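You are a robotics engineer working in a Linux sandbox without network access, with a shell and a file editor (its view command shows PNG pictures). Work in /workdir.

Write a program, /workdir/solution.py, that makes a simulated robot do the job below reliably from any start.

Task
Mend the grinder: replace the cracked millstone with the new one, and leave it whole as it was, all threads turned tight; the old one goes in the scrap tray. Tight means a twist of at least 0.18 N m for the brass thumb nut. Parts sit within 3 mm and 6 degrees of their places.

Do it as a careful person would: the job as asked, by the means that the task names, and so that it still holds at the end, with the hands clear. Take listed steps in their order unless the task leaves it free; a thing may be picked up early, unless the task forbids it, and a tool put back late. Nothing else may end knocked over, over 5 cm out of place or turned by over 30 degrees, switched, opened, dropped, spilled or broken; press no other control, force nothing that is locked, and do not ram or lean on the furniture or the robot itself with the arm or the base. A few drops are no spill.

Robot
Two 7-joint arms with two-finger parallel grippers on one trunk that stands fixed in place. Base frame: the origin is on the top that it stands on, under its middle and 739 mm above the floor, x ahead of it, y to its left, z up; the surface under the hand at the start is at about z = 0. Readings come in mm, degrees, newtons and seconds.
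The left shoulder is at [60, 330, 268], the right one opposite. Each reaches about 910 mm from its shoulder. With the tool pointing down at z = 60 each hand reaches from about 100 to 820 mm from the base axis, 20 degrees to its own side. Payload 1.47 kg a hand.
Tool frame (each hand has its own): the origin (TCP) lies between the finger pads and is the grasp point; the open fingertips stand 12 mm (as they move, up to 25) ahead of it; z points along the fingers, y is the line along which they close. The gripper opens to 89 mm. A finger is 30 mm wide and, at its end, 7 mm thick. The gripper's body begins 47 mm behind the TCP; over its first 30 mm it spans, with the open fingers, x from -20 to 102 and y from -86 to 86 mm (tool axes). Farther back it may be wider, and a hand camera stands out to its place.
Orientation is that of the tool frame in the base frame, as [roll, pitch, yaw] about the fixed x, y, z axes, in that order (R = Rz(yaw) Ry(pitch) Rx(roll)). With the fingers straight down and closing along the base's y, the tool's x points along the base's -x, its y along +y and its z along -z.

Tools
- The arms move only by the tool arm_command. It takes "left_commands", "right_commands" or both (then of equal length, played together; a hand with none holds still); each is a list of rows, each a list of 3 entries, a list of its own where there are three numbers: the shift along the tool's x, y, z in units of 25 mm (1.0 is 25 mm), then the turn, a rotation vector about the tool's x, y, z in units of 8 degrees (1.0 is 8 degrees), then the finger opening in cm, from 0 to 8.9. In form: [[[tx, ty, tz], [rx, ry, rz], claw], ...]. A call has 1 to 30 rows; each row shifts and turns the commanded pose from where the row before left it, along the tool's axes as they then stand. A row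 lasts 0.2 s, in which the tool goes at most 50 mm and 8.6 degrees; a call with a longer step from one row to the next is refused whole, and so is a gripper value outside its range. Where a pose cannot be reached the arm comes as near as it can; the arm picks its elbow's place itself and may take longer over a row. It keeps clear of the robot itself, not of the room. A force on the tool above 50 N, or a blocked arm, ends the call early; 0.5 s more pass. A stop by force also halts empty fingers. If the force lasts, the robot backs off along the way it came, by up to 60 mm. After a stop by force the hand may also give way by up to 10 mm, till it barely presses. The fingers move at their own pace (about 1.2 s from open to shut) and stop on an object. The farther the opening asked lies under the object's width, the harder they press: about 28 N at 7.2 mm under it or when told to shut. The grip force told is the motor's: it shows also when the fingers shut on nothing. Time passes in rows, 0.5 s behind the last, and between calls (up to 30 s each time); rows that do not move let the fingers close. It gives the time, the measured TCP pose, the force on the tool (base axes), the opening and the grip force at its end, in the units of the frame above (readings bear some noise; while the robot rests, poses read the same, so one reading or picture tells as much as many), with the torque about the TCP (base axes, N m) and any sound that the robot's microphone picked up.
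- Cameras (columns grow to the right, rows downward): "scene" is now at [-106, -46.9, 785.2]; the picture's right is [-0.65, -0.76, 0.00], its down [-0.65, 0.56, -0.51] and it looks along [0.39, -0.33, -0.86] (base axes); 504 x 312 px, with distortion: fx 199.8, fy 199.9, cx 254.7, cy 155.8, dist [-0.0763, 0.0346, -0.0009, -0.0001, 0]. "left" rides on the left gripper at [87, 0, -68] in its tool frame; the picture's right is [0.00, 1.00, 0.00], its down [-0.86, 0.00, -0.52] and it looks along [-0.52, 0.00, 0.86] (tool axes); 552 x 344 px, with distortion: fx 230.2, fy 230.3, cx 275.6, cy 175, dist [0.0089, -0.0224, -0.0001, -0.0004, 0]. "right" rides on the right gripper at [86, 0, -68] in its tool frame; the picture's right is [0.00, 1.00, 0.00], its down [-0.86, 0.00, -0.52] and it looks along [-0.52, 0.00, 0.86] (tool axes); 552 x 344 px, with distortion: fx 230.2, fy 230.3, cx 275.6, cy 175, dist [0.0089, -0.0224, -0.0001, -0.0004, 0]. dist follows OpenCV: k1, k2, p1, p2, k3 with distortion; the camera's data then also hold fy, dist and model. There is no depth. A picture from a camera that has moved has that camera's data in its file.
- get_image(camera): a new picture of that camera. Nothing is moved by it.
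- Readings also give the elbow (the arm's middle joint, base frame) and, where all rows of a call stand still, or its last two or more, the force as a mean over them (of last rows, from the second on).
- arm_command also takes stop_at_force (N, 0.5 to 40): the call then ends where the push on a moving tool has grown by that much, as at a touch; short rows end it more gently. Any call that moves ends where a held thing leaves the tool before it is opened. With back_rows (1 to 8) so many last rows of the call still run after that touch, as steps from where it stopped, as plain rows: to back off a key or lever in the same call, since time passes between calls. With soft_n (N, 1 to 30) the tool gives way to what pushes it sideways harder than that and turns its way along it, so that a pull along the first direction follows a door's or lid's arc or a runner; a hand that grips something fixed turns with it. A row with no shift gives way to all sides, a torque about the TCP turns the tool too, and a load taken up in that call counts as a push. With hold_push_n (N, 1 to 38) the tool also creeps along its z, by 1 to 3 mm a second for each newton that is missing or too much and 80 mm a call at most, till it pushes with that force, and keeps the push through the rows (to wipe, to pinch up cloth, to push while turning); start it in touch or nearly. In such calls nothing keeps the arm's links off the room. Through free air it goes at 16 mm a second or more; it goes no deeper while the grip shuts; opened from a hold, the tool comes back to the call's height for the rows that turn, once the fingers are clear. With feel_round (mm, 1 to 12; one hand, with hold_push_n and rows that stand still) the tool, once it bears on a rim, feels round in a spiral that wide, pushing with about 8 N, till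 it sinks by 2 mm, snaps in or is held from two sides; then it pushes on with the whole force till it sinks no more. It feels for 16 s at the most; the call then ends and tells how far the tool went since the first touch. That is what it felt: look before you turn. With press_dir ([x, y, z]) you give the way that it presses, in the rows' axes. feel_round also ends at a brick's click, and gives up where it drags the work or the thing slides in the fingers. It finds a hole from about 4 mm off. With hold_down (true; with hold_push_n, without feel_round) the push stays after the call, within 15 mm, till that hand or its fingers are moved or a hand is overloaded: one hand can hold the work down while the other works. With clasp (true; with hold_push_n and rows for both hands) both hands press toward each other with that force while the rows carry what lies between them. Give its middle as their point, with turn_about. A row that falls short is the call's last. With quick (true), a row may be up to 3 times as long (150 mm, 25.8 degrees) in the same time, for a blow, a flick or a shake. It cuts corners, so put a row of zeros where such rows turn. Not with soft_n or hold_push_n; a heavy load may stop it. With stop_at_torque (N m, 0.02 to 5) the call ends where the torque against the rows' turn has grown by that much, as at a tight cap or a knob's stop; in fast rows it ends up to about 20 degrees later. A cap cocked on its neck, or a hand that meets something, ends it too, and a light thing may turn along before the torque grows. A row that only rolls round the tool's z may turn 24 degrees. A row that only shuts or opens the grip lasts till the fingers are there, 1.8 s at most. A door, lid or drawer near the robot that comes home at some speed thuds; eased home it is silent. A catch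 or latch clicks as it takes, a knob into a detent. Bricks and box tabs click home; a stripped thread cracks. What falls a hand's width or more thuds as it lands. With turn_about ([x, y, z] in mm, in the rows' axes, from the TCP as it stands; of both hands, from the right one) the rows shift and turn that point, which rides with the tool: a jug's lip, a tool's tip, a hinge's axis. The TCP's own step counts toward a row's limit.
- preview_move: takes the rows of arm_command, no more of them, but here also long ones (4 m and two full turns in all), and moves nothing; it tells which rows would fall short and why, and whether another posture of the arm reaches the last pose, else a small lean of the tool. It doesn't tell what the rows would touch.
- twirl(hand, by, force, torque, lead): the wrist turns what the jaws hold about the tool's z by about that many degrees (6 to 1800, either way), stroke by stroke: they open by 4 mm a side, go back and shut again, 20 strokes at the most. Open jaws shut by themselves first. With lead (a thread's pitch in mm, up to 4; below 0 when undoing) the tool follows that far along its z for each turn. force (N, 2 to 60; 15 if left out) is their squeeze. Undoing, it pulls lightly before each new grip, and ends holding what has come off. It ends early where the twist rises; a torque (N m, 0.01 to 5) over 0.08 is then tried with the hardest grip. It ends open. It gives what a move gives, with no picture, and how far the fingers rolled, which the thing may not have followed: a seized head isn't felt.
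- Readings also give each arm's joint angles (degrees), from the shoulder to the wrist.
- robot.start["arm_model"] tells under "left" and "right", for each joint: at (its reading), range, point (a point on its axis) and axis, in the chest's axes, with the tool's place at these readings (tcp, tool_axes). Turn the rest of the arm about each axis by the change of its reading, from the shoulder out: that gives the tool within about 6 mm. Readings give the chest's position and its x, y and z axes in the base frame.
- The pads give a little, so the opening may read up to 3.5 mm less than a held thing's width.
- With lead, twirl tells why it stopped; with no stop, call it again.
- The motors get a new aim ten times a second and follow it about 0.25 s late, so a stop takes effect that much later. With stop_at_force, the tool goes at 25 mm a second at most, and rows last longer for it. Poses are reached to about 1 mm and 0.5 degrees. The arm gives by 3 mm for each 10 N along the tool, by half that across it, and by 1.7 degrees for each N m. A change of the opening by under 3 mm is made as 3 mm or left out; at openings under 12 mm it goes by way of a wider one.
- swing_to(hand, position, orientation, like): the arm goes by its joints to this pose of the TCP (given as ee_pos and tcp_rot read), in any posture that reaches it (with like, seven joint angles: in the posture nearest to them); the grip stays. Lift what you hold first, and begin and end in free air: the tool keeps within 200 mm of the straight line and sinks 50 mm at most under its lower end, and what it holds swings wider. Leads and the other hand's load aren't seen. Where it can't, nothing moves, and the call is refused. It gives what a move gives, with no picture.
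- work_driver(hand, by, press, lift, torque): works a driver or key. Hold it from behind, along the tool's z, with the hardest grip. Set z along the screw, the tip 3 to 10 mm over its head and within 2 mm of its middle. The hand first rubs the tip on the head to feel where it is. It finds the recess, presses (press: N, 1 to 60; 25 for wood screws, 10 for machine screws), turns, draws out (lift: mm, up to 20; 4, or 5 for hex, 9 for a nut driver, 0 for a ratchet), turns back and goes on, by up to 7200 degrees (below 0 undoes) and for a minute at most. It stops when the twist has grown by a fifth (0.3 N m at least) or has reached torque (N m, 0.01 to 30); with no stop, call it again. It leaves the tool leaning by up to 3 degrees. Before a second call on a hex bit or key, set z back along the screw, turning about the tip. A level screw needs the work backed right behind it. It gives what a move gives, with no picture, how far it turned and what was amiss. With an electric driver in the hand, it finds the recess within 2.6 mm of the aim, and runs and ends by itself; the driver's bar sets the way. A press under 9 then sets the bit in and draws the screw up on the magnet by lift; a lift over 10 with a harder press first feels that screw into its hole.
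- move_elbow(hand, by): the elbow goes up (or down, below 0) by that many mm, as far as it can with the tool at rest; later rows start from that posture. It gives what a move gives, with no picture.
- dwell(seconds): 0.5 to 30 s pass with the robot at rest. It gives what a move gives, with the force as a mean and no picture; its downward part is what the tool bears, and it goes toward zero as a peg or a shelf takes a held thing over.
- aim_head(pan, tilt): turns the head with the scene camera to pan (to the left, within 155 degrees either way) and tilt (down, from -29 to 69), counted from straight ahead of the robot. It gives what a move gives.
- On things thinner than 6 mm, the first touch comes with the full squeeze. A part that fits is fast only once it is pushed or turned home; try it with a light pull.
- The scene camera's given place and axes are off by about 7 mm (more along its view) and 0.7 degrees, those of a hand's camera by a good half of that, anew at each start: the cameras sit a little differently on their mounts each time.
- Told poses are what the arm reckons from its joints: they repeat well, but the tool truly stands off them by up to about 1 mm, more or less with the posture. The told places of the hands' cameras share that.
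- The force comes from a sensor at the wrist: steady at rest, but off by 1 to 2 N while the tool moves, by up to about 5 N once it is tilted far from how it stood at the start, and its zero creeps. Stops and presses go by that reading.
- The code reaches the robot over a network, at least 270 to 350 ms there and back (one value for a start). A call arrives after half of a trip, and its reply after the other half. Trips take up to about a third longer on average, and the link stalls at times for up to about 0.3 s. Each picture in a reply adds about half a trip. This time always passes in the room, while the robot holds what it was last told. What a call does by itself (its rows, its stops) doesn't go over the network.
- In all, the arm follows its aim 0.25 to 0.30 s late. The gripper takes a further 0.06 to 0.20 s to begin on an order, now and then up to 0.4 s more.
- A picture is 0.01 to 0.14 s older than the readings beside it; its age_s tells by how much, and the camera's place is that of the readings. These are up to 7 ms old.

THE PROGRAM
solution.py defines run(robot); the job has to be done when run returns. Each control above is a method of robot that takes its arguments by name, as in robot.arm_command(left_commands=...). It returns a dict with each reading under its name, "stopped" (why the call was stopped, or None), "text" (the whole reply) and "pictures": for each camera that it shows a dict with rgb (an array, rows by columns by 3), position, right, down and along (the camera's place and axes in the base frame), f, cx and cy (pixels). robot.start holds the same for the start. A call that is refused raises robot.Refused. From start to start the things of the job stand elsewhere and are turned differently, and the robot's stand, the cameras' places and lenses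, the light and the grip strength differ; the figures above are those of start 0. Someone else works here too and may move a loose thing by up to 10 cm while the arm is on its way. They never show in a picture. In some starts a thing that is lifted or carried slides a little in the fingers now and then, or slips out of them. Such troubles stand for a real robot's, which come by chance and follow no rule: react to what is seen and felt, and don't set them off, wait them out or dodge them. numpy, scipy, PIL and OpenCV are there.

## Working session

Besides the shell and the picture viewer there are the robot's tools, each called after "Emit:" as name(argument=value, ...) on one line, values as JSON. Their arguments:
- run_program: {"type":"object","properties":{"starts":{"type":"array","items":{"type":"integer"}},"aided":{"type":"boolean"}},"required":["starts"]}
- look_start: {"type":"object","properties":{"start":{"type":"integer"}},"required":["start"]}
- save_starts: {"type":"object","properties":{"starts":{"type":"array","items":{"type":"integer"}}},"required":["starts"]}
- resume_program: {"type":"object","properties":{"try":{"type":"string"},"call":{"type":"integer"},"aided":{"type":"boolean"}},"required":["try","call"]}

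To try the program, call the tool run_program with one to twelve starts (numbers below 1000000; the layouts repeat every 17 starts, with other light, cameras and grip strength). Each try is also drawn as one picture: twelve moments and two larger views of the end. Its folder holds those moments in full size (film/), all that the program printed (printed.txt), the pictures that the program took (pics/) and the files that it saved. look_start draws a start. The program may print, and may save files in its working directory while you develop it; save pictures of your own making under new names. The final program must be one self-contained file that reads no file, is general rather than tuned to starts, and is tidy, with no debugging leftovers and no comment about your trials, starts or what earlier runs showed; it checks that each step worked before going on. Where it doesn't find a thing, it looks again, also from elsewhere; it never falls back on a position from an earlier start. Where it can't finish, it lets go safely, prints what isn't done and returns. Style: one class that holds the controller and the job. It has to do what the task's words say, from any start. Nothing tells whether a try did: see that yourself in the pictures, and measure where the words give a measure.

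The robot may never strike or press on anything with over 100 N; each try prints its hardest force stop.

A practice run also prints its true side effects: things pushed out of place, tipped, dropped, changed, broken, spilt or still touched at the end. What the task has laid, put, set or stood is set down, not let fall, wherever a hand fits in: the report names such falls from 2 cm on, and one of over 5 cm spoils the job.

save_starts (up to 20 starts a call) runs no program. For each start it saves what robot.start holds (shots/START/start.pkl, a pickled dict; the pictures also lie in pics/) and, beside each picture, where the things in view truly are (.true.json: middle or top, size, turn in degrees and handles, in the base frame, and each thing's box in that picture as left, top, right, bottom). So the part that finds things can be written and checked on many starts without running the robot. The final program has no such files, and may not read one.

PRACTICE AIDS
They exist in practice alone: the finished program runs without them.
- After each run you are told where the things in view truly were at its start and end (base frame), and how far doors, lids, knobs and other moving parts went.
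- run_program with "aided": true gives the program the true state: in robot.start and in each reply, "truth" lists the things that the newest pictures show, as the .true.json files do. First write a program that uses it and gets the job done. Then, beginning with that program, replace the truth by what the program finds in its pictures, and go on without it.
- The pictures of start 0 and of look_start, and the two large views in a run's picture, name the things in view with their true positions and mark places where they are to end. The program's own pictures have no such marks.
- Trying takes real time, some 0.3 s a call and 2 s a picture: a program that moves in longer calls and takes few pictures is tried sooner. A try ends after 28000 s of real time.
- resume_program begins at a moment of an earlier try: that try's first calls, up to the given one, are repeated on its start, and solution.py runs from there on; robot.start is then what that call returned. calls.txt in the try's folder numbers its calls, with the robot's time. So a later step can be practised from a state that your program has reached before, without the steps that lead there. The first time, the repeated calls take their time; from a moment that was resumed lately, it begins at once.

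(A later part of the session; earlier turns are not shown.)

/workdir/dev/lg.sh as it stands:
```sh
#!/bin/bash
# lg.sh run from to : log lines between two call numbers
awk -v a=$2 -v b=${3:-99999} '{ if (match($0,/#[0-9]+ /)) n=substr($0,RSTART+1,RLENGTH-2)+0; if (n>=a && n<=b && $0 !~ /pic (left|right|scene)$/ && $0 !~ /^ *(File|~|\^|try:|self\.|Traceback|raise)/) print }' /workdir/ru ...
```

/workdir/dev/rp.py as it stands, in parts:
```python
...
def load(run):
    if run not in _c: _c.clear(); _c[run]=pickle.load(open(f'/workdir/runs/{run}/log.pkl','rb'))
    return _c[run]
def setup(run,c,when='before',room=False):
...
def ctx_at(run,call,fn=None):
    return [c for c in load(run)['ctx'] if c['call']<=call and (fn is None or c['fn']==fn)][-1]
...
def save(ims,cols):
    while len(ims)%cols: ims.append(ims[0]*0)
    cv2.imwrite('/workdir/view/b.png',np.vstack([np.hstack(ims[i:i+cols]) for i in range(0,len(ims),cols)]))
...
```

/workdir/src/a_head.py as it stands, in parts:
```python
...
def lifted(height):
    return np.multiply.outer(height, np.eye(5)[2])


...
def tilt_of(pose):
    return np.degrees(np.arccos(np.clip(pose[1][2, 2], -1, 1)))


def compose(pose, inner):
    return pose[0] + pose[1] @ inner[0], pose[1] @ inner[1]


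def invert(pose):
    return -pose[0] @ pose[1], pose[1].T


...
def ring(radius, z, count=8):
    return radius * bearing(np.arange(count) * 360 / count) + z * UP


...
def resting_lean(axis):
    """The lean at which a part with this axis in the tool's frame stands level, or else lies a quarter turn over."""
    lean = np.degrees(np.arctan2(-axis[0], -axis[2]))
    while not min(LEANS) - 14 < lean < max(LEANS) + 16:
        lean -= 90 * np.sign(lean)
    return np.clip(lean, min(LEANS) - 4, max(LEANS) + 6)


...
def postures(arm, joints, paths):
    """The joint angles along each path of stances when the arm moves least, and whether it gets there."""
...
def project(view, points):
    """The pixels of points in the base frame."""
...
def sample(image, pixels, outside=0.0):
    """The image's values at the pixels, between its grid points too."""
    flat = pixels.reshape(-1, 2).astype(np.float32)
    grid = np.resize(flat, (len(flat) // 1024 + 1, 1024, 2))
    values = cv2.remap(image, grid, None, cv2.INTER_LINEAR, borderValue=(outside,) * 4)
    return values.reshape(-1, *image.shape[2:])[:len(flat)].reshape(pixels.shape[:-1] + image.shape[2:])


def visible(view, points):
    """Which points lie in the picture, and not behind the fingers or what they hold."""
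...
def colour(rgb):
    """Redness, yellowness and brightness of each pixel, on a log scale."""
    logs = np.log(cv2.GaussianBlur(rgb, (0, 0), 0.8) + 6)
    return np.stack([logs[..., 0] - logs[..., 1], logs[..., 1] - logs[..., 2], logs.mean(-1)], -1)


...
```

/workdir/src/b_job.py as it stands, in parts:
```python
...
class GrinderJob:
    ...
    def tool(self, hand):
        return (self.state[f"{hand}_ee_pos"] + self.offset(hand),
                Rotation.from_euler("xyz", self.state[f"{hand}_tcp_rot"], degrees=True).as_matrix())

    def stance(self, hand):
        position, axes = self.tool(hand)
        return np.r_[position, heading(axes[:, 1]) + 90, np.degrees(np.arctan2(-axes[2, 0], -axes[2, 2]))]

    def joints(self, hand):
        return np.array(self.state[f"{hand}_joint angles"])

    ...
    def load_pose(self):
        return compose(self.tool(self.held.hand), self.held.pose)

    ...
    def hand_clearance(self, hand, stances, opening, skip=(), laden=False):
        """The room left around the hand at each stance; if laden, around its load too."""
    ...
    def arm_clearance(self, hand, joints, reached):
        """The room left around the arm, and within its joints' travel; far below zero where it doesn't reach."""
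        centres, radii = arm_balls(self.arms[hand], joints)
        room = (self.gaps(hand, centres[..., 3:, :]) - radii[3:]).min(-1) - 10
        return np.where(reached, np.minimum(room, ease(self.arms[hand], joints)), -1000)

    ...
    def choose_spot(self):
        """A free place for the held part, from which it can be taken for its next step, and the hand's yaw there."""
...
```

```bash
cd /workdir && sed -n 322,400p src/a_head.py; cat dev/build.sh; cat dev/lf.sh; cat dev/tail.py; cat dev/rp.py; cat dev/hdrop.py
```

```text
    points, directions = np.array(model["point"]) @ axes + chest, np.array(model["axis"]) @ axes
    return SimpleNamespace(
        at=np.array(model["at"]), limits=np.transpose(model["range"]) + [[4], [-4]], points=points,
        foot=points[0] * [1, 1, 0], tcp=np.array(model["tcp"]) @ axes + chest,
        axes=directions / np.linalg.norm(directions, axis=1, keepdims=True),
        tool=Rotation.from_matrix((np.array(model["tool_axes"]) @ axes).T).as_matrix())


def to_polar(arm, stances):
    """Stances as (distance, azimuth, z, yaw from the azimuth, lean) about the arm's foot."""
    x, y, z, yaw, lean = np.moveaxis(stances - np.r_[arm.foot, 0, 0], -1, 0)
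    return np.stack([np.hypot(x, y), heading((x, y)), z, wrap(yaw - heading((x, y))), lean], -1)


def from_polar(arm, polar):
    distance, azimuth, z, yaw, lean = np.moveaxis(polar, -1, 0)
    x, y, _ = np.moveaxis(arm.foot + distance[..., None] * bearing(azimuth), -1, 0)
    return np.stack([x, y, z, yaw + azimuth, lean], -1)


def arm_frames(arm, joints):
    """The tool's place and axes, and a point and the axis of each joint, for each row of joint angles."""
    axes, shift = np.tile(LEVEL, (len(joints), 1, 1)), np.zeros((len(joints), 3))
    turns = turn(((joints - arm.at)[..., None] * arm.axes).reshape(-1, 3)).reshape(-1, 7, 3, 3)
    points, directions = [], []
    for k in range(7):
        points.append(axes @ arm.points[k] + shift)
        directions.append(axes @ arm.axes[k])
        axes = axes @ turns[:, k]
        shift = points[-1] - axes @ arm.points[k]
    return axes @ arm.tcp + shift, axes @ arm.tool, np.stack(points, 1), np.stack(directions, 1)


def postures(arm, joints, paths):
    """The joint angles along each path of stances when the arm moves least, and whether it gets there."""
    joints = np.array(np.broadcast_to(joints, (len(paths), 7)), float)
    found, reached = [], []
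    for stances in np.swapaxes(paths, 0, 1):
        aims = attitudes(stances)
        for _ in range(3):
            tcp, axes, points, directions = arm_frames(arm, joints)
            twist = np.cross(axes, aims, axis=1).sum(2) / 2
            error = np.c_[(stances[:, :3] - tcp) / 300, twist]
            slopes = np.concatenate([np.cross(directions, tcp[:, None] - points) / 300, directions], -1)
            step = slopes @ np.linalg.solve(np.swapaxes(slopes, 1, 2) @ slopes + 1e-3 * np.eye(6), error[..., None])
            joints = np.clip(joints + np.degrees(np.clip(step[..., 0], -0.3, 0.3)), *arm.limits)
        found.append(joints)
        reached.append((np.abs(error).max(1) < 0.01) & ((axes * aims).sum((1, 2)) > 2))
    return np.stack(found, 1), np.stack(reached, 1)


def natural_postures(arm, paths):
    """The joint angles along each short path of stances, coming from the arm reaching straight out at it."""
    seed = np.tile([0.0, -20, 0, 120, 0, 80, 0], (len(paths), 1))
    tcp = arm_frames(arm, seed[:1])[0][0]
    goal = to_polar(arm, paths[:, 0])
    start = goal * [0, 1, 0, 0, 0] + [apart(tcp, arm.foot), 0, tcp[2], 0, 0]
    seed[:, 0] = wrap(goal[:, 1] - heading(tcp - arm.foot)) * np.sign(arm.axes[0, 2])
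    lead_in = start[:, None] + (goal - start)[:, None] * np.linspace(0, 1, 10)[:, None]
    joints, reached = postures(arm, seed, np.concatenate([from_polar(arm, lead_in), paths], 1))
    return joints[:, 10:], reached[:, 10:]


def ease(arm, joints):
    """How far the postures keep from the joints' ends and from being stretched or twisted, on the scale of a gap."""
    travel = np.minimum(joints - arm.limits[0], arm.limits[1] - joints).min(-1)
    strain = np.maximum([np.abs(joints[..., 2]) - 55, 60 - joints[..., 3], 25 - np.abs(joints[..., 5])], 0).sum(0)
    return np.minimum(4 * travel + 5, 40 - 1.5 * strain)


def arm_balls(arm, joints):
    """Balls (centres, radii) that cover the arm from its shoulder to its wrist."""
    _, _, points, directions = arm_frames(arm, joints.reshape(-1, 7))
    shoulder, elbow, wrist, last = points[:, 1], points[:, 3], points[:, 5], points[:, 6]
    bend = wrist + directions[:, 4] * ((elbow - wrist) * directions[:, 4]).sum(-1, keepdims=True)
    balls = [(shoulder + side * directions[:, 1], 68) for side in (-40, 40)]
    balls += [(shoulder + (elbow - shoulder) * t, 68) for t in (0.25, 0.5, 0.75, 1)]
    balls += [(bend + (wrist - bend) * t, 55) for t in (0, 0.25, 0.5, 0.75, 1)] + [(last, 50)]
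    centres = np.stack([centre for centre, _ in balls], 1)
#!/bin/bash
# build.sh [dev [try call]]   (env HOOK=file appends a dev hook)
cd /workdir
cat src/a_head.py src/b_job.py > solution.py
if [ "$1" = dev ]; then cat dev/tail.py $HOOK >> solution.py; [ -n "$2" ] && sed -i "s/^RESUME = None/RESUME = ('$2', $3)/" solution.py; fi
python -c "import ast;ast.parse(open('solution.py').read())"
#!/bin/bash
W=175 /workdir/dev/lg.sh "$@" | sed -E 's/yaw [-0-9.]+ tilt 0.0 //; s/ [0-9.]+s$//; s/ Tz [-0-9.]+//; s/ cmd / /; s/: the force on the tool cha.*/ force/; s/ ty [-0-9.]+ tilt 0 / /; s/.match.: /m/; s/.fit.: /f/'


# ---------------------------------------------------------------- DEV ONLY
import pickle, traceback, time, copy
np.set_printoptions(precision=1, suppress=True, linewidth=220)
RESUME = None


class Proxy:
    def __init__(s, robot, replay=None):
        s.r = robot; s.Refused = robot.Refused; s.start = replay[0][2] if replay else robot.start
        s.log = [('start', {}, s.start)]; s.replay = replay or []; s.f = open('log.txt', 'w'); s.depth = 0
        s.truth = {}; s.ctx = []; s.pics = 0; s.note(s.start); s.t = 0

    def note(s, rep):
        for x in rep.get('truth', []) or []: s.truth[x['name']] = x

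    def w(s, *a):
        print('  ' * s.depth + ' '.join(str(x) for x in a), file=s.f, flush=True)

    def __getattr__(s, name):
        def f(**kw):
            n = len(s.log)
            if n < len(s.replay):
                nm, k0, rep = s.replay[n]
                assert nm == name, (n, nm, name)
                if isinstance(rep, str):
                    s.log.append((name, kw, rep)); raise s.Refused(rep)
            else:
                try: rep = getattr(s.r, name)(**kw)
                except s.Refused as e:
                    s.log.append((name, kw, str(e))); s.w(f'#{n}', name, 'REFUSED', e); raise
            s.log.append((name, kw, rep)); s.note(rep)
            h = kw.get('hand') or ('left' if 'left_commands' in kw else 'right')
            if name == 'get_image': s.w(f'#{n} pic', kw['camera']); return rep
            s.t = rep['time_s']
            opts = {k: (len(v) if k.endswith('commands') else v) for k, v in kw.items() if k not in ('hand', 'position', 'orientation', 'like')}
            R = Rotation.from_euler('xyz', rep[h + '_tcp_rot'], degrees=True).as_matrix()
            yl = np.array([wrap(heading(R[:, 1]) + 90), np.degrees(np.arctan2(-R[2, 0], -R[2, 2])), np.degrees(np.arcsin(R[2, 1]))])
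            s.w(f'#{n} {s.t:.0f}s', name.replace('arm_command', 'cmd'), h[0], ' '.join(f'{k.replace("left_commands", "n").replace("right_commands", "n")}={v}' for k, v in opts.items()), np.array(rep[h + '_ee_pos']), yl,
                'F', np.array(rep[h + '_ft_force']), 'Tz', rep[h + '_ft_torque'][2], 'op', rep[h + '_opening'], 'STOP ' + rep['stopped'][:(60 if name == 'arm_command' else 300)] if rep['stopped'] else '')
            extra = [l for l in rep['text'].split('\n') if l and not l.startswith(('left_', 'right_', 'chest', 'head', 'time_s', 'truth', 'stopped', 'Stopped'))]
            if extra and (name != 'arm_command' or 'sound' in ' '.join(extra) or 'feel_round' in kw): s.w('    ', ' | '.join(extra)[:400])
            return rep
        return f


TRUE = dict(base='grinder base', tray='scrap', nut='brass thumb nut')


def true_pose(P, name):
    t = P.truth.get(TRUE.get(name, name)) or next((v for k, v in P.truth.items() if name in k), None)
    if not t: return None
    if name == 'tray': return np.r_[t['top'][:2], 0], t['yaw'], 0
    return np.array(t['centre']) - [0, 0, t['size'][2] / 2], t['yaw'], t.get('tilt')


def versus(P, name, pose, job, hand=None):
    t = true_pose(P, name)
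    text = f'{name} at {pose[0]} yaw {heading(pose[1][:, 0]):.1f} tilt {tilt_of(pose):.1f}'
    if t is None: return text
    centre = pose[0] + pose[1] @ [37.5, 0, 20] - 20 * UP if name == 'crank' else pose[0]
    if name not in ('base', 'tray', 'crank'):
        half = middle_of(name)[2]; centre = pose[0] + half * (pose[1][:, 2] - UP)
    d = (centre - t[0]) @ turn(job.stance(hand or job.busy)[3] * UP)
    return text + f' ERR {d} true yaw {t[1]} tilt {t[2]}'


def snapshot(job):
    d = copy.deepcopy({k: v for k, v in vars(job).items() if k not in ('robot', 'room', 'arms', 'state')})
    d['state'] = {k: v for k, v in job.state.items() if k.startswith(('left', 'right'))}
    return d


def restore(job, P):
    old = pickle.load(open(f'/workdir/runs/{RESUME[0]}/log.pkl', 'rb')); L = old['log']
    P.ctx = [c for c in old['ctx'] if c['call'] <= RESUME[1]]; keep = list(P.ctx)
    for n in (1, 2): job.state.update(L[n][2])
    P.log = L[:3]; views = [job.look(L[n][1]['camera']) for n in (3, 4, 5)]
    job.places = [c for c in keep if c['fn'] == 'find'][2]['after']['places']; job.map_room(views)
    d = copy.deepcopy(keep[-1]['after']); job.state.update(d.pop('state')); vars(job).update(d)
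    for e in L[:RESUME[1] + 1]:
        if isinstance(e[2], dict): P.note(e[2]); job.state.update({k: v for k, v in e[2].items() if k != 'pictures'})
    P.log = L[:RESUME[1] + 1]; P.ctx = keep
    job.scrapped = OLD in job.places and apart(job.places[OLD][0], job.tray_floor()) < 20
    GrinderJob.get_ready = lambda job: None


def run(robot):
    replay = None
    if RESUME: replay = pickle.load(open(f'/workdir/runs/{RESUME[0]}/log.pkl', 'rb'))['log'][:RESUME[1] + 1]
    P = Proxy(robot, replay)
    g = globals(); last = {}
    for fn in ('fit', 'search'):
        def wrapf(fn, f0):
            def f(*a, **k):
                r = f0(*a, **k); last[fn[0]] = max(round(float(r[1]), 2), last.get(fn[0], 0)); return r
            return f
        g[fn] = wrapf(fn, g[fn])
    def trace(name):
        f0 = getattr(GrinderJob, name)
        def f(self, *a, **k):
            vis = name.startswith('locate') or name in ('find', 'calibrate')
            what = 'base' if name == 'locate_base' else self.held.name if name == 'locate_load' else self.stack[-1] if name == 'locate_top' else a[0] if vis else None
            if not vis: P.w('>', name, *[x for x in a if isinstance(x, (str, int, float, list))], self.held.name if self.held else self.stack[-1] if name == 'take_off' else ''); P.depth += 1
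            else: before = snapshot(self); last.clear()
            t0 = time.process_time()
            try: r = f0(self, *a, **k)
            except Exception as e:
                if not getattr(e, 'told', 0): P.w('!!', name, repr(e), last if vis else ''); P.notes.append(f'#{len(P.log) - 1} {e}'); e.told = 1
                raise
            finally:
                if not vis: P.depth -= 1
                else: P.ctx.append(dict(fn=name, what=what, call=len(P.log) - 1, args=[x for x in a if isinstance(x, (str, int, float))], truth=dict(P.truth), before=before, after=snapshot(self)))
            if name == 'calibrate': P.w('= mount', what, self.mounts[what][0][0], round(self.mounts[what][1], 2), last)
            elif name == 'find' and not r: P.w('= find', what, 'NOT FOUND', last)
            elif vis:
                pose = compose(a[0].tool, self.held.pose) if name == 'locate_load' else r if name == 'locate_top' else self.places[what]
                P.ctx[-1]['result'] = pose
                P.w('=', name, versus(P, what, pose, self), last, f'off {self.held.pose[0]} lean {resting_lean(self.held.pose[1][:, 2]):.1f}' if name == 'locate_load' else '', f'{time.process_time() - t0:.1f}s')
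            if name == 'choose_station': P.w('= station', self.worker, round(self.station_yaw))
            if name == 'choose_grip': P.w('= grip', r.hand, r.stance, round(r.room), round(r.merit))
            return r
        setattr(GrinderJob, name, f)
    for name in dir(GrinderJob):
        if name.startswith('locate') or name in TRACED: trace(name)
    job = GrinderJob(P); t0 = time.process_time(); P.notes = []
    if RESUME: restore(job, P)
    if HOOK: HOOK(job, P)
    try: job.run()
    except Exception:
        P.w(traceback.format_exc()); print(traceback.format_exc()[-300:])
    finally:
        pickle.dump(dict(log=P.log, ctx=P.ctx), open('log.pkl', 'wb'))
        print('calls', len(P.log), 'time', P.t, 'cpu', round(time.process_time() - t0), 'tight', job.tight, '|'.join(P.notes).replace('the ', '').replace(" isn't where it was", '?').replace(' millstone', '')[:260])


HOOK = None
TRACED = 'drag find calibrate seek back_off abandon_load inspect choose_station choose_grip take_off park scrap pick put_on set_down unscrew screw_down feel_in regain leave approach'.split()
"""Replay helpers: contexts of the locate calls of a dev run.  rp.py scale run:call,call[b|t|l]"""
import sys,pickle,copy,re; sys.path[:0]=['/workdir/dev']
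exec(open('/workdir/src/a_head.py').read()+open('/workdir/src/b_job.py').read())
np.set_printoptions(precision=1, suppress=True, linewidth=220)
_t=open('/workdir/dev/tail.py').read(); exec(_t[_t.index('TRUE ='):_t.index('def run(robot)')])
class Fake:
    Refused=ValueError
    def __init__(s,start): s.start=start; s.next=None
    def get_image(s,camera): return s.next
_c={}
def load(run):
    if run not in _c: _c.clear(); _c[run]=pickle.load(open(f'/workdir/runs/{run}/log.pkl','rb'))
    return _c[run]
def setup(run,c,when='before',room=False):
    L=load(run)['log']; r=Fake(L[0][2]); j=GrinderJob(r); d=copy.deepcopy(c[when])
    j.state.update(d.pop('state')); vars(j).update(d)
    if room:
        V=[]; keep=j.places; st=dict(j.state); held=j.held; j.held=None; offs=copy.deepcopy(j.offsets)
        j.places=[x for x in load(run)['ctx'] if x['fn']=='find'][2]['after']['places']; stack=j.stack; j.stack=['base',*STRIPPING[::-1]]
        for n in (1,2): j.state.update(L[n][2])
        for n in (3,4,5): r.next=L[n][2]; V.append(j.look(L[n][1]['camera']))
        j.map_room(V); j.places=keep; j.state=st; j.held=held; j.stack=stack; j.offsets=offs
    n=c['call']
    while L[n][0]!='get_image': n-=1
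    r.next=L[n][2]; r.truth=c['truth']; return j,j.look(L[n][1]['camera']),r
def ctx_at(run,call,fn=None):
    return [c for c in load(run)['ctx'] if c['call']<=call and (fn is None or c['fn']==fn)][-1]
def overlay(v,items,sc=4,size=(70,70),centre=None,gam=0.6,flip=True,sp=2.5,txt=''):
    allp=[]
    for shape,pose in items:
        P,_=in_sight(without(v,'load'),shape,pose,sp); allp.append(project(v,P@pose[1].T+pose[0]))
    c=((allp[0].min(0)+allp[0].max(0))/2 if len(allp[0]) else np.array([276,172.])) if centre is None else centre
    M=np.array([[-sc,0,sc*(size[0]+c[0])],[0,-sc,sc*(size[1]+c[1])]],float)
    im=cv2.warpAffine((255*(v.rgb[...,::-1]/255.)**gam).astype(np.uint8),M,(int(2*sc*size[0]),int(2*sc*size[1])),flags=cv2.INTER_CUBIC)
    for q,col in zip(allp,[(255,255,0),(0,0,255),(0,255,0)]):
        for u in q@M[:,:2].T+M[:,2]: cv2.circle(im,(int(round(u[0])),int(round(u[1]))),1,col,-1)
    cv2.putText(im,txt,(4,14),0,0.5,(0,255,255),1)
    return im
def save(ims,cols):
    while len(ims)%cols: ims.append(ims[0]*0)
    cv2.imwrite('/workdir/view/b.png',np.vstack([np.hstack(ims[i:i+cols]) for i in range(0,len(ims),cols)]))
def show(run,c,sc=3,size=(80,80),prior=False):
    j,v,r=setup(run,c); items=[]; name=c['what']
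    shape=stacked(j.stack,['base']) if name=='base' else stacked(j.stack,[name],-SEATS[name]) if c['fn']=='locate_top' else SHAPES[name]
    if 'result' in c: items.append((shape,c['result']))
    if prior or not items:
        p=j.load_pose() if c['fn']=='locate_load' else (j.places['base'][0]+(SEATS[name]+j.proud)*UP,j.places['base'][1]) if c['fn']=='locate_top' else j.places.get(name)
        if p is not None: items.append((shape,p))
    if not items: items=[(shape,upright([0,0,0]))]
    return overlay(v,items,sc,size,txt=f"{run} #{c['call']} {c['fn']} {name}")
if __name__=='__main__':
    ims=[]; sc=float(sys.argv[1]); 
    for a in sys.argv[2:]:
        run,calls=a.split(':')
        for k in calls.split(','):
            for c in load(run)['ctx']:
                if c['fn']!='calibrate' and c['call']==int(re.sub('[a-z]','',k)) and (k[-1].isdigit() or (c['fn']+'_____t')[7]==k[-1]): ims.append(show(run,c,sc,(240/sc,240/sc)))
    save(ims,min(3,len(ims)))
def HOOK(job, P):
    """Practice only: let go of carried parts at random moments, to test the recovery."""
    rng = np.random.default_rng(int(abs(P.start['right_ee_pos'][0] * 10)) + SEED)
    left = dict.fromkeys((*BUILDING, OLD), 0)
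    for name in rng.choice(list(left), DROPS, replace=False): left[name] = 1
    rows0 = GrinderJob.rows
    def rows(self, hand, steps, **options):
        steps = np.array(steps, float); held = self.held
        if held and left[held.name] and np.abs(steps[:, :3]).sum() > 40 and options.get('stop_at_force', 12) == 12 and rng.random() < (CHANCE if options else 0.6):
            left[held.name] = 0; k = rng.integers(1, len(steps) + 1)
            cmds = [[(s[:3] / 25).tolist(), (s[3:] / 8).tolist(), 0.0] for s in steps[:k]] + [[[0, 0, 0], [0, 0, 0], (GRIPS[held.name][0] + 5) / 10]]
            self.busy = hand; self.state.update(P.arm_command(**{f'{hand}_commands': cmds}))
            origin, axes = self.load_pose(); P.w('DROP', held.name, origin)
            self.places[held.name] = upright(origin * [1, 1, 0], heading(axes[:, 0]))
            self.held, self.claw[hand] = None, wide(held.name)
            self.stray(held.name, 'DROP')
        return rows0(self, hand, steps, **options)
    GrinderJob.rows = rows
SEED, DROPS, CHANCE = 1, 4, 0.08
```

```bash
cd /workdir && dev/build.sh && dev/lf.sh 029_start14 205 235 | grep -v "n=1 " | cut -c1-170 | head -60
```

```text
 #205 558s r n=16 saf=4.0 [251.5 -498.6 50.1] [-39.8 38.2 -0.2] F [-0.6 -1.1 0.5] op 88.8 
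 = locate cover at [249.1 -498.5 0. ] ERR [-1. -0.2 -0. ] {'s': 0.78, 'f': 0.86}
 #208 565s r n=15 saf=12 [251.7 -498.4 120.7] [-39.8 38.2 -0.1] F [-0.5 -1. -2.7] op 69.9 
> put_on cover
 #209 567s r n=3 [263.7 -484.6 138.8] [-35.4 38.1 -0.2] F [-0.8 -0.9 0. ] op 75.5 
 DROP cover [261.6 -483.8 88.4]
 !! put_on LookupError('the cover DROP') 
> back_off 
> regain 
 > seek cover 
 #211 572s r n=11 [247.1 -470.7 271.1] [-40.4 -19.1 0.3] F [0.1 0.2 -0.8] op 88.4 
 = find cover at [236. -565. 62.] yaw 180.0 tilt 180.0 ERR [10.2 -22.8 -6. ] ty 100.0 tilt 141 {'s': 0.9}
> pick cover 
 > choose_grip cover 
 = grip right [236. -565. 41.3 306. 38. ] 40 22
 #213 580s r n=11 [237.7 -565.1 111.4] [-53.7 38.1 -0.3] F [-0.1 -0.6 0.2] op 88.4 
 = locate cover at [233.8 -562. 62. ] yaw -0.0 tilt 180.0 ERR [11.5 -19.8 -6. ] ty 100.0 tilt 141 {'s': 0.82, 'f': 0.68}
 #215 585s r n=15 saf=4.0 [234.2 -562.2 42.2] [-54.1 38. 0.2] F [-0.2 -0.9 0.3] op 88.4 
 = locate cover at [233.9 -562.5 62. ] yaw -0.0 tilt 180.0 ERR [12.1 -20. -6. ] ty 100.0 tilt 141 {'s': 0.75, 'f': 0.82}
 #218 592s r n=14 saf=12 [234.2 -561.9 112.4] [-54.2 38. 0.2] F [-0.3 -0.8 -2.7] op 69.9 
> park cover
 > set_down 18.68458011126235 cover
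 #219 598s r n=24 [630.4 -431.9 107.2] [19. -52.5 0.1] F [1.4 2. -3.2] op 69.9 
 = locate_load cover at [611.7 -437.7 106.6] yaw 109.8 tilt 89.2 ERR [0.1 0.6 -0.9] ty 109.0 tilt 90 {'s': 0.87, 'f': 0.87} off [-11. -0.1 -16.4] lean -51.6
 !! set_down LookupError("the place chosen for the cover isn't free") 
> back_off cover
> park cover
 > set_down 8.960171338812774 cover
 #221 602s r n=5 [599.2 -527.5 103.9] [8.8 -51.3 -0.1] F [1.4 1.7 -3.2] op 69.9 
 = locate_load cover at [580.2 -529.9 104.5] yaw 98.7 tilt 90.5 ERR [-0.2 -0. -0.7] ty 100.0 tilt 91 {'s': 0.89, 'f': 0.87} off [-10.8 -0.1 -16.6] lean -51.7
 !! set_down LookupError("the place chosen for the cover isn't free") 
> back_off cover
> park cover
 > set_down -38.084735246534606 cover
 #223 608s r n=13 [446.8 -631.1 104.9] [-38.1 -51.7 -0.1] F [1.1 2.2 -3.8] op 69.9 
 = locate_load cover at [431.7 -619.4 105.3] yaw 52.0 tilt 90.2 ERR [0.4 -0.2 -0.8] ty 53.0 tilt 90 {'s': 0.85, 'f': 0.85} off [-10.7 -0.1 -16.7] lean -51.8
 !! set_down LookupError("the place chosen for the cover isn't free") 
> back_off cover
> park cover
 > set_down -29.475339224846454 cover
 #225 611s r n=5 [538.5 -601. 104.6] [-29.5 -51.8 -0.1] F [1.1 2.1 -3.5] op 69.9 
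 = locate_load cover at [521.9 -590.3 104.3] yaw 60.7 tilt 90.1 ERR [0.5 0.9 -0.7] ty 61.0 tilt 90 {'s': 0.86, 'f': 0.87} off [-10.7 -0.1 -16.7] lean -51.8
 !! set_down LookupError("the place chosen for the cover isn't free") 
> back_off cover
> park cover
 > set_down -39.98133069227006 cover
 #227 623s r n=19 [516.7 -671.3 419.9] [-36.6 -51.8 -0.1] F [1.5 1.8 -3.6] op 69.9 
 #228 628s r n=19 [384.9 -602.9 104.2] [-39.8 -51.7 0.1] F [0.8 1.5 -3.4] op 69.9 
 #229 630s move_elbow r by=200 [385.1 -602.8 104.5] [-39.8 -51.7 0.1] F [0.9 1.9 -3.8] op 69.9 
 right hand out of reach, approached as far as the arm can: row 1
 = locate_load cover at [370.3 -590.2 104.8] yaw 50.3 tilt 90.2 ERR [0.1 0.2 -0.3] ty 51.0 tilt 90 {'s': 0.87, 'f': 0.9} off [-10.7 -0.1 -16.7] lean -51.8
 !! set_down LookupError("the place chosen for the cover isn't free") 
> back_off cover
> park cover
 !! park RuntimeError('there is no free place for the cover') 
> leave cover
 > back_off cover
 > park cover
 !! park RuntimeError('there is no free place for the cover') 
 > abandon_load cover
```

```bash
cd /workdir && export OMP_NUM_THREADS=1 OPENBLAS_NUM_THREADS=1 && cat > dev/z6.py <<'E'
exec(open('/workdir/dev/rp.py').read().split("if __name__")[0])
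ims=[]
for call in (220,224):
    c=ctx_at('029_start14',call,'locate_load'); j,v,r=setup('029_start14',c,'after')
    p=j.load_pose(); point=np.r_[p[0][:2],0]
    around=ring(71/2+8,0,24)+point; vis=visible(v,around); px=project(v,around)
    im=v.rgb[...,::-1].astype(np.uint8).copy()
    for q,k in zip(px,vis): cv2.circle(im,tuple(int(x) for x in q),2,(0,255,0) if k else (0,0,255),-1)
    print(vis.sum(), sample(v.tints['table'],px[vis]).round(1), v.eye[0])
    print(sample(colour(v.rgb)-j.table_colour['right'].astype(np.float32),px[vis]).round(2)[:4]*10)
    ims.append(im)
save(ims,2)
E
python dev/z6.py
```

```text
7 [1. 0. 0. 0. 0. 1. 1.] [ 623.4 -436.1  223.5]
[[ 0.1 -0.4  3.8]
 [-4.  -1.8  8.3]
 [-3.5 -1.8  9. ]
 [-3.5 -1.8  9. ]]
8 [1.  0.  0.  0.  0.  0.  0.3 1. ] [ 440.4 -629.8  221.5]
[[ 0.1  0.   1.9]
 [-2.9 -1.8  7.3]
 [-3.7 -2.3  9.5]
 [-3.7 -2.2  9.4]]
```

View /workdir/view/b.png

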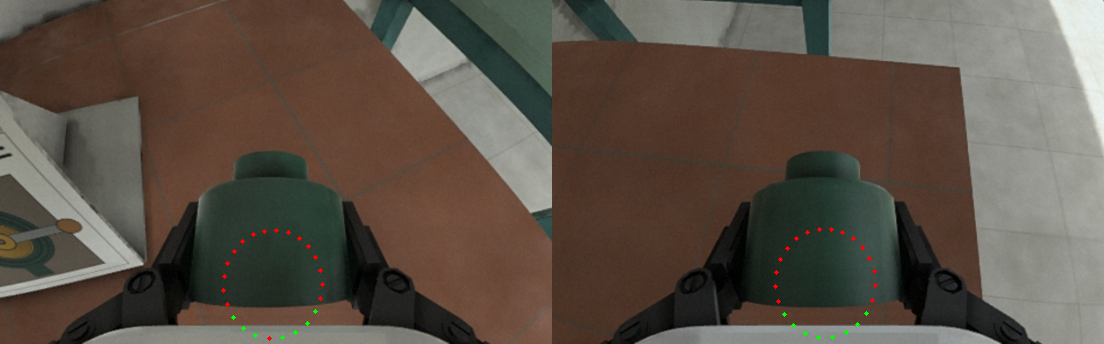

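```bash
cd /workdir && dev/lf.sh 029_start12 330 420 | grep -v "n=1 " | cut -c1-150 | head -90
```

```text
 #331 893s l n=21 saf=2 [154.6 170.4 206. ] [-29.7 38.6 -0.5] F [-0.9 0.5 1.5] op 56.4 STOP row 9 : force
 #333 896s l n=21 saf=2 [153.2 170.3 206.1] [-29.8 38.7 0.2] F [-0.3 0.2 0.8] op 56.4 STOP row 8 : force
 #335 900s l n=21 saf=2 [155.5 167.8 206.4] [-29.8 38.7 0.2] F [-1.2 0.2 1.3] op 56.4 STOP row 9 : force
 #337 904s l n=21 saf=2 [152.4 171.4 206.4] [-29.8 38.7 0.2] F [-0.7 0.5 1.4] op 56.4 STOP row 9 : force
 #339 907s l n=21 saf=2 [155.7 170.3 206.2] [-29.3 39. -0.2] F [-0.7 0. 1.4] op 56.4 STOP row 8 : force
 #341 911s l n=21 saf=2 [153.4 168.2 206.4] [-29.8 38.9 -0.2] F [-0.4 0.4 1.9] op 56.4 STOP row 8 : force
 #343 915s l n=21 saf=2 [154.7 172.1 206.2] [-29.8 38.6 0. ] F [-0.7 0.3 1.2] op 56.4 STOP row 9 : force
 !! feel_in LookupError("the hopper doesn't go into its seat") 
> back_off hopper
 #345 920s l n=17 saf=12 [154.3 171.5 293. ] [-29.8 38.6 0. ] F [-0.8 0.1 0.2] op 56.4 
> put_on hopper
 #346 922s l n=3 [153.2 170.2 292.6] [-29.8 38.6 0. ] F [-0.5 0.1 0.5] op 56.4 
 = locate_load hopper at [152.4 169.9 233.3] ERR [-0.5 -0.6 0.3] {'s': 0.9, 'f': 0.74} off [37.2 -0.1 46.4] lean 38.8
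 = locate_base base at [154. 169.1 -0.1] ERR [-0.4 -1.3 -0.1] {'s': 0.67, 'f': 0.62}
 = locate_top cover at [154.2 168.9 84.9] ERR [-0.2 -1.4 -0.1] {'s': 0.76, 'f': 0.73}
 #348 925s l n=11 saf=4.0 [156. 170. 244.1] [-29.3 38.9 -0.4] F [-0.5 0. 0.2] op 56.4 
 = locate_load hopper at [154.8 170.1 184.8] yaw -29.3 tilt 0.7 ERR [-1. -0.9 -0.2] ty -16.0 tilt 1 {'s': 0.89, 'f': 0.74} off [37.3 -0.1 46.3] lean 3
 = locate_base base at [151.8 169.9 0.2] ERR [-2.8 -1.6 0.2] {'s': 0.69, 'f': 0.68}
 = locate_top cover at [152.7 169.7 85.2] ERR [-1.8 -1.4 0.2] {'s': 0.7, 'f': 0.76}
 > feel_in hopper
 #350 930s l n=27 saf=2 [153.1 170.5 206.2] [-29.8 38.6 -0. ] F [-0.9 0.1 1.4] op 56.4 STOP row 15 : force
 #352 936s l n=21 saf=2 [155.1 169.9 194.3] [-29.7 38.9 0.3] F [-0.6 0.1 1.6] op 56.4 STOP row 18 : force
 #354 940s l n=10 saf=12 [155.2 169.9 239.7] [-29.8 38.8 -0.4] F [-0.4 0.3 1.3] op 77.5 
 = locate_base base at [151.8 170.1 -0.5] ERR [-2.8 -1.5 -0.5] {'s': 0.73, 'f': 0.63}
 = locate_top hopper at [152.7 169.5 134.5] ERR [-1.7 -1.6 -0.5] {'s': 0.93, 'f': 0.8}
 #356 944s l n=11 saf=12 [155. 169.5 291.6] [-29.8 38.9 0.3] F [-0.4 0.1 0.9] op 77.5 
> pick crank 
 > choose_grip crank 
 = grip left [3.1 129. 34.5 162. 38. ] 34 18
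 #357 953s l n=29 [4.4 130.4 103.8] [162. 38. -0.] F [-0.3 0.3 0.6] op 40.5 
 #358 954s move_elbow l by=200 [4.3 130. 104. ] [162.1 38.1 0.1] F [-0.7 0.4 0.6] op 40.5 
 left hand out of reach, approached as far as the arm can: row 1
 = locate crank at [49. 60.7 11.3] yaw 107.0 tilt 90.0 ERR [0.6 1.5 1.3] ty 107.0 tilt 91 {'s': 0.76, 'f': 0.68}
> pick crank 
 > choose_grip crank 
 = grip left [2.5 123.9 31.5 -163. 28. ] 1 -1
 #360 958s l n=7 [3.8 124. 101.8] [-163. 27.8 0.3] F [-0.6 0.4 0.5] op 40.5 
 = locate crank at [48.1 61.4 11.3] yaw 106.0 tilt 90.0 ERR [1.3 -0.4 1.3] ty 107.0 tilt 91 {'s': 0.79, 'f': 0.71}
 #362 963s l n=16 saf=4.0 [5.4 126.4 31.8] [-163.7 28. -0. ] F [-0.6 0. 0.6] op 40.5 
 = locate crank at [48.5 62.8 11.3] yaw 108.4 tilt 90.0 ERR [3.2 -1. -0.7] ty 107.0 tilt 83 {'s': 0.63, 'f': 0.56}
 #366 970s l n=15 saf=12 [0.7 125.4 102.6] [-161.8 28. -0. ] F [-0.6 0.2 0.1] op 21.9 
> park crank
 !! park RuntimeError('there is no free place for the crank') 
> leave crank
 > back_off crank
 > park crank
 !! park RuntimeError('there is no free place for the crank') 
 > abandon_load crank
 #367 1004s l n=20 saf=3 [1.6 126. 30.9] [-161.8 28.1 0. ] F [-1.4 0.3 1.3] op 21.9 STOP row 17 : force
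 !! abandon_load LookupError('the crank had to be left') 
 > back_off 
 #370 1011s l n=15 saf=12 [1.1 125.6 101.7] [-161.8 28. -0. ] F [-0.5 0.4 0.5] op 34.9 
```

```bash
cd /workdir && export OMP_NUM_THREADS=1 OPENBLAS_NUM_THREADS=1 && cat > dev/z7.py <<'E'
exec(open('/workdir/dev/rp.py').read().split("if __name__")[0])
import time
run='029_start12'
c=ctx_at(run,364,'locate'); j,v,r=setup(run,c,'after',True)
L=load(run)['log']
j.state.update(L[365][2]); 
pose=j.places['crank']; hand='left'
origin, axes = compose(invert(j.tool(hand)), pose)
j.held=SimpleNamespace(name='crank',hand=hand,pose=(origin,axes),seen=True); del j.places['crank']
j.state.update(L[366][2])
print(j.stance(hand), j.joints(hand), resting_lean(axes[:,2]))
st=j.stance(hand)
print('here', j.hand_clearance(hand,st[None],22,(),True), j.arm_clearance(hand,j.joints(hand)[None],np.array([True])))
for dz in (50,100,200,300): 
    p=(st+lifted(np.linspace(0,dz,10)))[None]
    print(dz, j.hand_clearance(hand,p,22,(),True)[0,-1], j.arm_clearance(hand,*postures(j.arms[hand],j.joints(hand),p))[0,-1])
n=[0]
w0=j.way; g0=j.next_grip
def way(h,g):
    t=time.time(); r=w0(h,g); print('way',g,r is not None,round(time.time()-t,1)); n[0]+=1
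    if n[0]>5: raise SystemExit
    return r
def ng(name,p):
    t=time.time(); r=g0(name,p); print('ng',p[0],tilt_of(p),r.room,round(time.time()-t,1)); n[0]+=0.3
    if n[0]>5: raise SystemExit
    return r
j.way=way; j.next_grip=ng
print(j.choose_spot())
E
python dev/z7.py; dev/lf.sh 029_start8 255 360 | grep -v "n=1 " | cut -c1-150 | tail -50
```

```text
[ -0.6 124.8 102.8 198.2  28. ] [104.5 -22.5  19.3 160.7 -11.9  62.9 -33.2] -56.0
here [0.5] [1.9]
50 -0.17822388551775248 -1.3800407887324013
100 -1.7215414119834804 -3.553054051570186
200 -2.616517009998333 -6.1967069247057225
300 -0.8868175788801977 -6.502063240053602
ng [280. -20.   0.] 0.0 6.441280068613082 0.0
ng [280. -50.   0.] 0.0 40.0 0.0
way [ 263.4 -124.5   98.8    0.1  -56. ] False 5.5
ng [310.  10.   0.] 0.0 6.460970105772731 0.0
ng [310. -20.   0.] 0.0 39.0 0.0
way [300.6 -95.7  98.8   5.6 -56. ] False 5.9
ng [310.  40.   0.] 0.0 8.389371766968566 0.0
ng [310. -50.   0.] 0.0 39.0 0.0
way [ 297.7 -125.3   98.8    3.4  -56. ] False 5.6
ng [ 280. -230.    0.] 0.0 25.0 0.0
> pick nut 
 > choose_grip nut 
 = grip right [33.4 80.1 31.4 48. 28. ] 17 -3
 !! pick LookupError("the left hand didn't get where it should: there is no free way") 
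> back_off 
> pick nut 
 > choose_grip nut 
 = grip right [33.4 80.1 31.4 48. 28. ] 17 -3
 !! pick LookupError("the left hand didn't get where it should: there is no free way") 
> back_off 
> pick nut 
 > choose_grip nut 
 = grip right [33.4 80.1 31.4 48. 28. ] 17 -3
 !! pick LookupError("the left hand didn't get where it should: there is no free way") 
> back_off 
> pick nut 
 > choose_grip nut 
 = grip right [33.4 80.1 31.4 48. 28. ] 17 -3
 !! pick LookupError("the left hand didn't get where it should: there is no free way") 
> back_off 
> pick nut 
 > choose_grip nut 
 = grip right [33.4 80.1 31.4 48. 28. ] 17 -3
 !! pick LookupError("the left hand didn't get where it should: there is no free way") 
> back_off 
> pick nut 
 > choose_grip nut 
 = grip right [33.4 80.1 31.4 48. 28. ] 17 -3
 !! pick LookupError("the left hand didn't get where it should: there is no free way") 
> back_off 
> pick nut 
 > choose_grip nut 
 = grip right [33.4 80.1 31.4 48. 28. ] 17 -3
 !! pick LookupError("the left hand didn't get where it should: there is no free way") 
> back_off 
> pick nut 
 > choose_grip nut 
 = grip right [33.4 80.1 31.4 48. 28. ] 17 -3
 !! pick LookupError("the left hand didn't get where it should: there is no free way") 
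> back_off 
> pick nut 
 > choose_grip nut 
 = grip right [33.4 80.1 31.4 48. 28. ] 17 -3
 !! pick LookupError("the left hand didn't get where it should: there is no free way") 
> back_off 
> pick nut 
 > choose_grip nut 
 = grip right [33.4 80.1 31.4 48. 28. ] 17 -3
 !! pick LookupError("the left hand didn't get where it should: there is no free way") 
> back_off 
```

```bash
cd /workdir && dev/lf.sh 029_start8 312 345 | grep -v "n=1 " | cut -c1-150 | head -50; dev/lf.sh 029_start9 275 312 | grep -v "n=1 " | cut -c1-150 | head -40
```

```text
 #313 822s l n=15 saf=12 [400.1 43.7 96.9] [-178.1 0.3 -0.1] F [-0.8 0.3 -0.7] op 18.9 
> put_on crank
 #314 826s l n=14 [266. 130.2 276.2] [-134.1 0.5 0. ] F [-1.1 0.3 -0.7] op 18.9 
 = locate_load crank at [266.1 129.4 249.6] ERR [0.4 0.2 -0.2] {'s': 0.73, 'f': 0.72} off [-0.3 -0.1 26.7] lean 0.4
 = locate_base base at [264.3 129.3 0.8] ERR [1.7 0.7 0.8] {'s': 0.8, 'f': 0.77}
 > feel_in crank
 #316 832s l n=28 saf=2 [264.4 130.2 236.2] [-135.3 0.3 -0. ] F [-1.1 0.4 0.5] op 18.9 STOP row 18 : force
 #317 834s l n=15 saf=5 [264.5 130. 236.2] [-135.3 0.2 -0. ] F [-1. 0.6 0.6] op 18.9 STOP row 6 : force
 #318 838s l n=2 hold_push_n=4 feel_round=3 press_dir=[0.0034906514152237317, 1.22514845490862e-16, 0.9999939076577903] [265.4 131.1 225.2] [-135.3 0.
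 left joints allow a turn about the tool's z of: [160.0, -310.0] | the left tool went since the first touch: [0.9, 1.0, -11.0]
 #320 843s l n=10 saf=12 [265.6 130.9 270.1] [-135.3 0.3 -0. ] F [-0.8 0.4 -0.3] op 40.2 
 = locate_base base at [264.2 129.2 0.8] ERR [1.8 0.7 0.8] {'s': 0.75, 'f': 0.76}
 = locate_top crank at [263.4 128.1 199.8] yaw 45.1 tilt 5.9 ERR [2.7 0.2 -0.1] ty 45.0 tilt 5 {'s': 0.7, 'f': 0.83}
 #322 845s l n=2 saf=12 [265.5 131.4 275.3] [-135.3 0.3 0.1] F [-0.7 0.4 -0.2] op 40.2 
> pick nut 
 > choose_grip nut 
 = grip right [30.4 76.2 31.4 48. 28. ] 14 7
 #323 850s l n=18 [522.8 426.5 436.9] [-34.3 -15.6 0.3] F [-1.1 0.1 -0.8] op 40.2 
 #324 854s l n=17 [175.7 604.7 600. ] [67.7 -31.1 0.2] F [-0.9 0.6 0.1] op 40.2 
 #325 858s r n=16 [32.4 75.6 104. ] [48. 27.6 0.1] F [-0.1 -0.1 -0.7] op 46.5 
 #326 860s move_elbow r by=200 [33. 75.7 104.5] [48.1 27.6 -0.1] F [0.1 0. -0.6] op 46.5 
 right hand out of reach, approached as far as the arm can: row 1
 = locate nut at [26. 74.2 0. ] ERR [0.9 0.9 0. ] {'s': 0.85, 'f': 0.64}
 #328 862s r n=16 saf=4.0 [33.1 75.6 104.3] [48.1 27.6 0. ] F [0.1 0. -0.6] op 46.5 
 !! pick LookupError('the right hand touched something on its way down') 
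> back_off 
> pick nut 
 > choose_grip nut 
 = grip left [39.7 78.7 31.3 18. 38. ] 10 5
 #330 867s r n=16 [239.4 -90.2 600.5] [52.9 -30.8 -0.1] F [0.7 -0.2 0.4] op 46.5 
 #331 873s l n=17 [387.4 198.1 546.7] [-10. -23.9 -0.1] F [-1.4 0.4 -0.5] op 46.5 
 #332 877s l n=17 [39.1 80.5 101.6] [17.8 38.2 -0.2] F [0.5 -0.2 0.3] op 46.5 
 #333 878s move_elbow l by=200 [39.1 80.8 101.5] [17.8 38.1 -0.2] F [0.2 0. 0.1] op 46.5 
 left hand out of reach, approached as far as the arm can: row 1
 = locate nut at [26.3 72. 0. ] ERR [0. -1.1 0. ] {'s': 0.91, 'f': 0.81}
 #335 882s l n=16 saf=4.0 [40.9 77.5 62.3] [18.3 38.1 0.2] F [0.2 0.1 0.2] op 46.5 
 !! pick LookupError('the left hand touched something on its way down') 
> back_off 
 #337 886s l n=8 saf=12 [41.4 77.9 101.2] [18.3 38.1 -0.2] F [0.4 -0.4 0.4] op 46.5 
> pick nut 
 > choose_grip nut 
 = grip left [37.3 73.1 30.8 6. 19. ] 3 -2
 #338 888s l n=6 [37.9 74. 101.3] [5.8 19. 0.3] F [-0.1 0. 0.3] op 46.5 
 #339 890s move_elbow l by=200 [37.7 74.4 100.8] [5.9 19.1 0.2] F [0.1 0.1 0.3] op 46.5 
 left hand out of reach, approached as far as the arm can: row 1
 = locate nut at [26. 71.9 0. ] ERR [-0.1 -1.1 0. ] {'s': 0.96, 'f': 0.82}
 #341 893s l n=16 saf=4.0 [37.5 74.2 70.2] [5.8 18.6 -0. ] F [-0.1 0.3 0.3] op 46.5 
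 !! pick LookupError('the left hand touched something on its way down') 
> back_off 
 #343 896s l n=6 saf=12 [37.5 73.8 100.5] [5.8 18.8 -0.3] F [-0.3 -0.2 0.3] op 46.5 
 = find hopper NOT FOUND {'s': 0.54}
 #276 773s r n=15 [208.3 -59.4 270.3] [-39.9 -18.9 0. ] F [-0.3 -0.3 0.2] op 88.9 
 #277 775s move_elbow r by=200 [208.5 -59.5 270.6] [-39.8 -18.9 0. ] F [-0.1 -0.2 -0.3] op 88.9 
 right hand out of reach, approached as far as the arm can: row 1
 = find hopper at [335.6 128.8 13.6] yaw 168.0 tilt 64.0 ERR [0.5 5.6 -0.1] ty 94.0 tilt 66 {'s': 0.67}
> pick hopper 
 > choose_grip hopper 
 = grip right [297.8 136.8 39.3 168. 19. ] 40 20
 #279 783s r n=18 [213.4 -41.2 285.9] [64.1 -0.1 -0.1] F [0.1 -0.7 0.3] op 77.5 
 #280 788s r n=17 [298.2 137.1 109.5] [167.9 19.2 -0. ] F [0.1 -0.2 -0.2] op 77.5 
 = locate hopper at [329.4 121. 13.6] yaw 159.9 tilt 64.0 ERR [1.1 0.6 -0.1] ty 94.0 tilt 66 {'s': 0.87, 'f': 0.85}
> pick hopper 
 > choose_grip hopper 
 = grip right [293.1 134.2 39.3 159.9 19. ] 40 20
 #282 790s r n=3 [292.8 133.9 109.3] [160. 19.2 0.2] F [0.4 -0.2 0. ] op 77.5 
 = locate hopper at [329.6 121.4 13.6] yaw 160.7 tilt 64.0 ERR [1. 0.6 -0.1] ty 94.0 tilt 66 {'s': 0.91, 'f': 0.91}
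 #284 795s r n=15 saf=4.0 [294.1 134.9 53.7] [160.6 18.6 -0.4] F [0.3 -0.1 1.6] op 77.5 STOP row 15  force
 !! pick LookupError('the right hand touched something on its way down') 
> back_off 
 #286 799s r n=9 saf=12 [292.7 134.6 93.9] [160.6 18.7 0.2] F [0.4 0. -0.4] op 77.5 
> pick hopper 
 > choose_grip hopper 
 = grip right [292. 134.6 38.1 160.7 38. ] 40 20
 #287 801s r n=5 [292.2 134.8 109. ] [161. 38. 0.1] F [0.1 0.1 -0.9] op 77.5 
 = locate hopper at [329.7 121.7 13.6] yaw 160.8 tilt 64.0 ERR [1. 0.4 -0.1] ty 94.0 tilt 66 {'s': 0.99, 'f': 1.0}
 #289 806s r n=16 saf=4.0 [291.9 135.9 50.3] [160.9 38. 0. ] F [0. 0.6 0.2] op 77.5 STOP row 15  force
 !! pick LookupError('the right hand touched something on its way down') 
> back_off 
 #291 810s r n=10 saf=12 [291.6 134.9 95.9] [160.4 38. 0. ] F [0.2 0. -1.1] op 77.5 
> pick hopper 
 > choose_grip hopper 
 = grip right [293.2 134.4 39.3 340.8 -19. ] 40 18
 #292 814s r n=16 [252.8 54.1 150.4] [70.9 9.8 -0. ] F [-0.1 -0.5 0.1] op 77.5 
 #293 818s r n=15 [293.6 135.2 110.8] [-19.2 -19. -0. ] F [0.1 0.1 0.2] op 77.5 
 #294 820s move_elbow r by=200 [293.4 135.3 110.8] [-19.2 -19. -0.1] F [0.4 -0.3 0. ] op 77.5 
 right hand out of reach, approached as far as the arm can: row 1
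 = locate hopper at [330.9 123.1 13.6] yaw 161.7 tilt 64.0 ERR [-0.3 1. -0.1] ty 94.0 tilt 66 {'s': 0.81, 'f': 0.58}
 #296 824s r n=16 saf=4.0 [294.6 135.8 54.1] [-18.6 -19. 0.1] F [0.2 0.1 0.6] op 78.0 STOP row 15  force
 !! pick LookupError('the right hand touched something on its way down') 
> back_off 
```

```bash
cd /workdir && export OMP_NUM_THREADS=1 OPENBLAS_NUM_THREADS=1 && python dev/rp.py 2 029_start9:283,288,295 && dev/lf.sh 029_start9 297 325 | grep -v "n=1 " | cut -c1-150 | head -40
```

```text
 #298 828s r n=9 saf=12 [294.7 134.8 94. ] [-18.7 -19. -0.1] F [0.3 -0.1 -0.2] op 77.5 
> pick hopper 
 > choose_grip hopper 
 = grip right [293.1 135.6 38.1 341.7 -38. ] 40 15
 #299 830s r n=5 [293.5 136. 109. ] [-18.3 -37.9 -0.2] F [0.4 -0.2 -1. ] op 77.5 
 = locate hopper at [331.2 122.8 13.6] yaw 161.7 tilt 64.0 ERR [0.1 0.8 -0.1] ty 94.0 tilt 66 {'s': 0.76, 'f': 0.72}
 #301 834s r n=16 saf=4.0 [293.1 135.7 50.8] [-18.3 -38.2 0.5] F [0. 0.1 -0.7] op 77.5 STOP row 15  force
 !! pick LookupError('the right hand touched something on its way down') 
> back_off 
 #303 838s r n=10 saf=12 [293.4 135. 96.6] [-18.3 -37.8 -0.2] F [0.5 0.1 -0.7] op 77.5 
> pick hopper 
 > choose_grip hopper 
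 = grip right [294.5 135. 39.3 161.7 19. ] 40 8
 #304 843s r n=16 [294.2 135.5 102.8] [71.8 -9.2 0.3] F [0.5 -0.5 -0.1] op 77.5 
 #305 846s r n=15 [293.7 135.4 109.7] [161.7 18.9 0. ] F [0.3 0. -0.3] op 77.5 
 = locate hopper at [330.2 121.7 13.6] yaw 161.2 tilt 64.0 ERR [0.5 0.4 -0.1] ty 94.0 tilt 66 {'s': 0.91, 'f': 0.9}
 #307 851s r n=16 saf=4.0 [294.1 135.1 53.7] [161.2 18.9 -0.1] F [0.1 -0.3 0.8] op 78.0 STOP row 14  force
 !! pick LookupError('the right hand touched something on its way down') 
> back_off 
 #309 855s r n=9 saf=12 [294.6 133.7 94.1] [161.2 18.9 0.1] F [0.3 0. -0.2] op 77.5 
> pick hopper 
 > choose_grip hopper 
 = grip right [292.4 134.5 38.1 161.2 38. ] 40 8
 #310 857s r n=5 [293.1 134.9 108.3] [161.2 38.1 0.2] F [0.4 -0.1 -0.7] op 77.5 
 = locate hopper at [329.8 121.9 13.6] yaw 161.1 tilt 64.0 ERR [1. 0.3 -0.1] ty 94.0 tilt 66 {'s': 1.0, 'f': 1.0}
 #312 862s r n=15 saf=4.0 [290.9 135.1 49. ] [161.3 38.1 -0.4] F [0.1 0.2 -0.3] op 77.5 STOP row 15  force
 !! pick LookupError('the right hand touched something on its way down') 
> back_off 
 #314 866s r n=10 saf=12 [291.3 134.8 96.1] [161.3 38.2 0.2] F [0.5 -0.1 -0.5] op 77.5 
> pick hopper 
 > choose_grip hopper 
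 = grip right [293.2 134.4 39.3 341.1 -19. ] 40 6
 #315 870s r n=16 [292.7 134.5 102.5] [71.1 9.6 -0.3] F [0.1 -0.7 0.4] op 77.5 
 #316 874s r n=15 [293.4 134.8 110.3] [-19.1 -19.2 0.1] F [1. -0.2 0.2] op 77.5 
 = locate hopper at [330.4 123.7 13.6] yaw 161.9 tilt 64.0 ERR [-1. 1.3 -0.1] ty 94.0 tilt 66 {'s': 0.81, 'f': 0.46}
 #318 878s r n=16 saf=4.0 [293. 136.1 53. ] [-18. -18.9 0.1] F [-0.1 -0.6 1.1] op 78.0 STOP row 14  force
 !! pick LookupError('the right hand touched something on its way down') 
> back_off 
 #320 882s r n=9 saf=12 [293.6 135.8 94. ] [-18. -18.9 -0. ] F [0.5 -0.2 -0.2] op 77.5 
> pick hopper 
```

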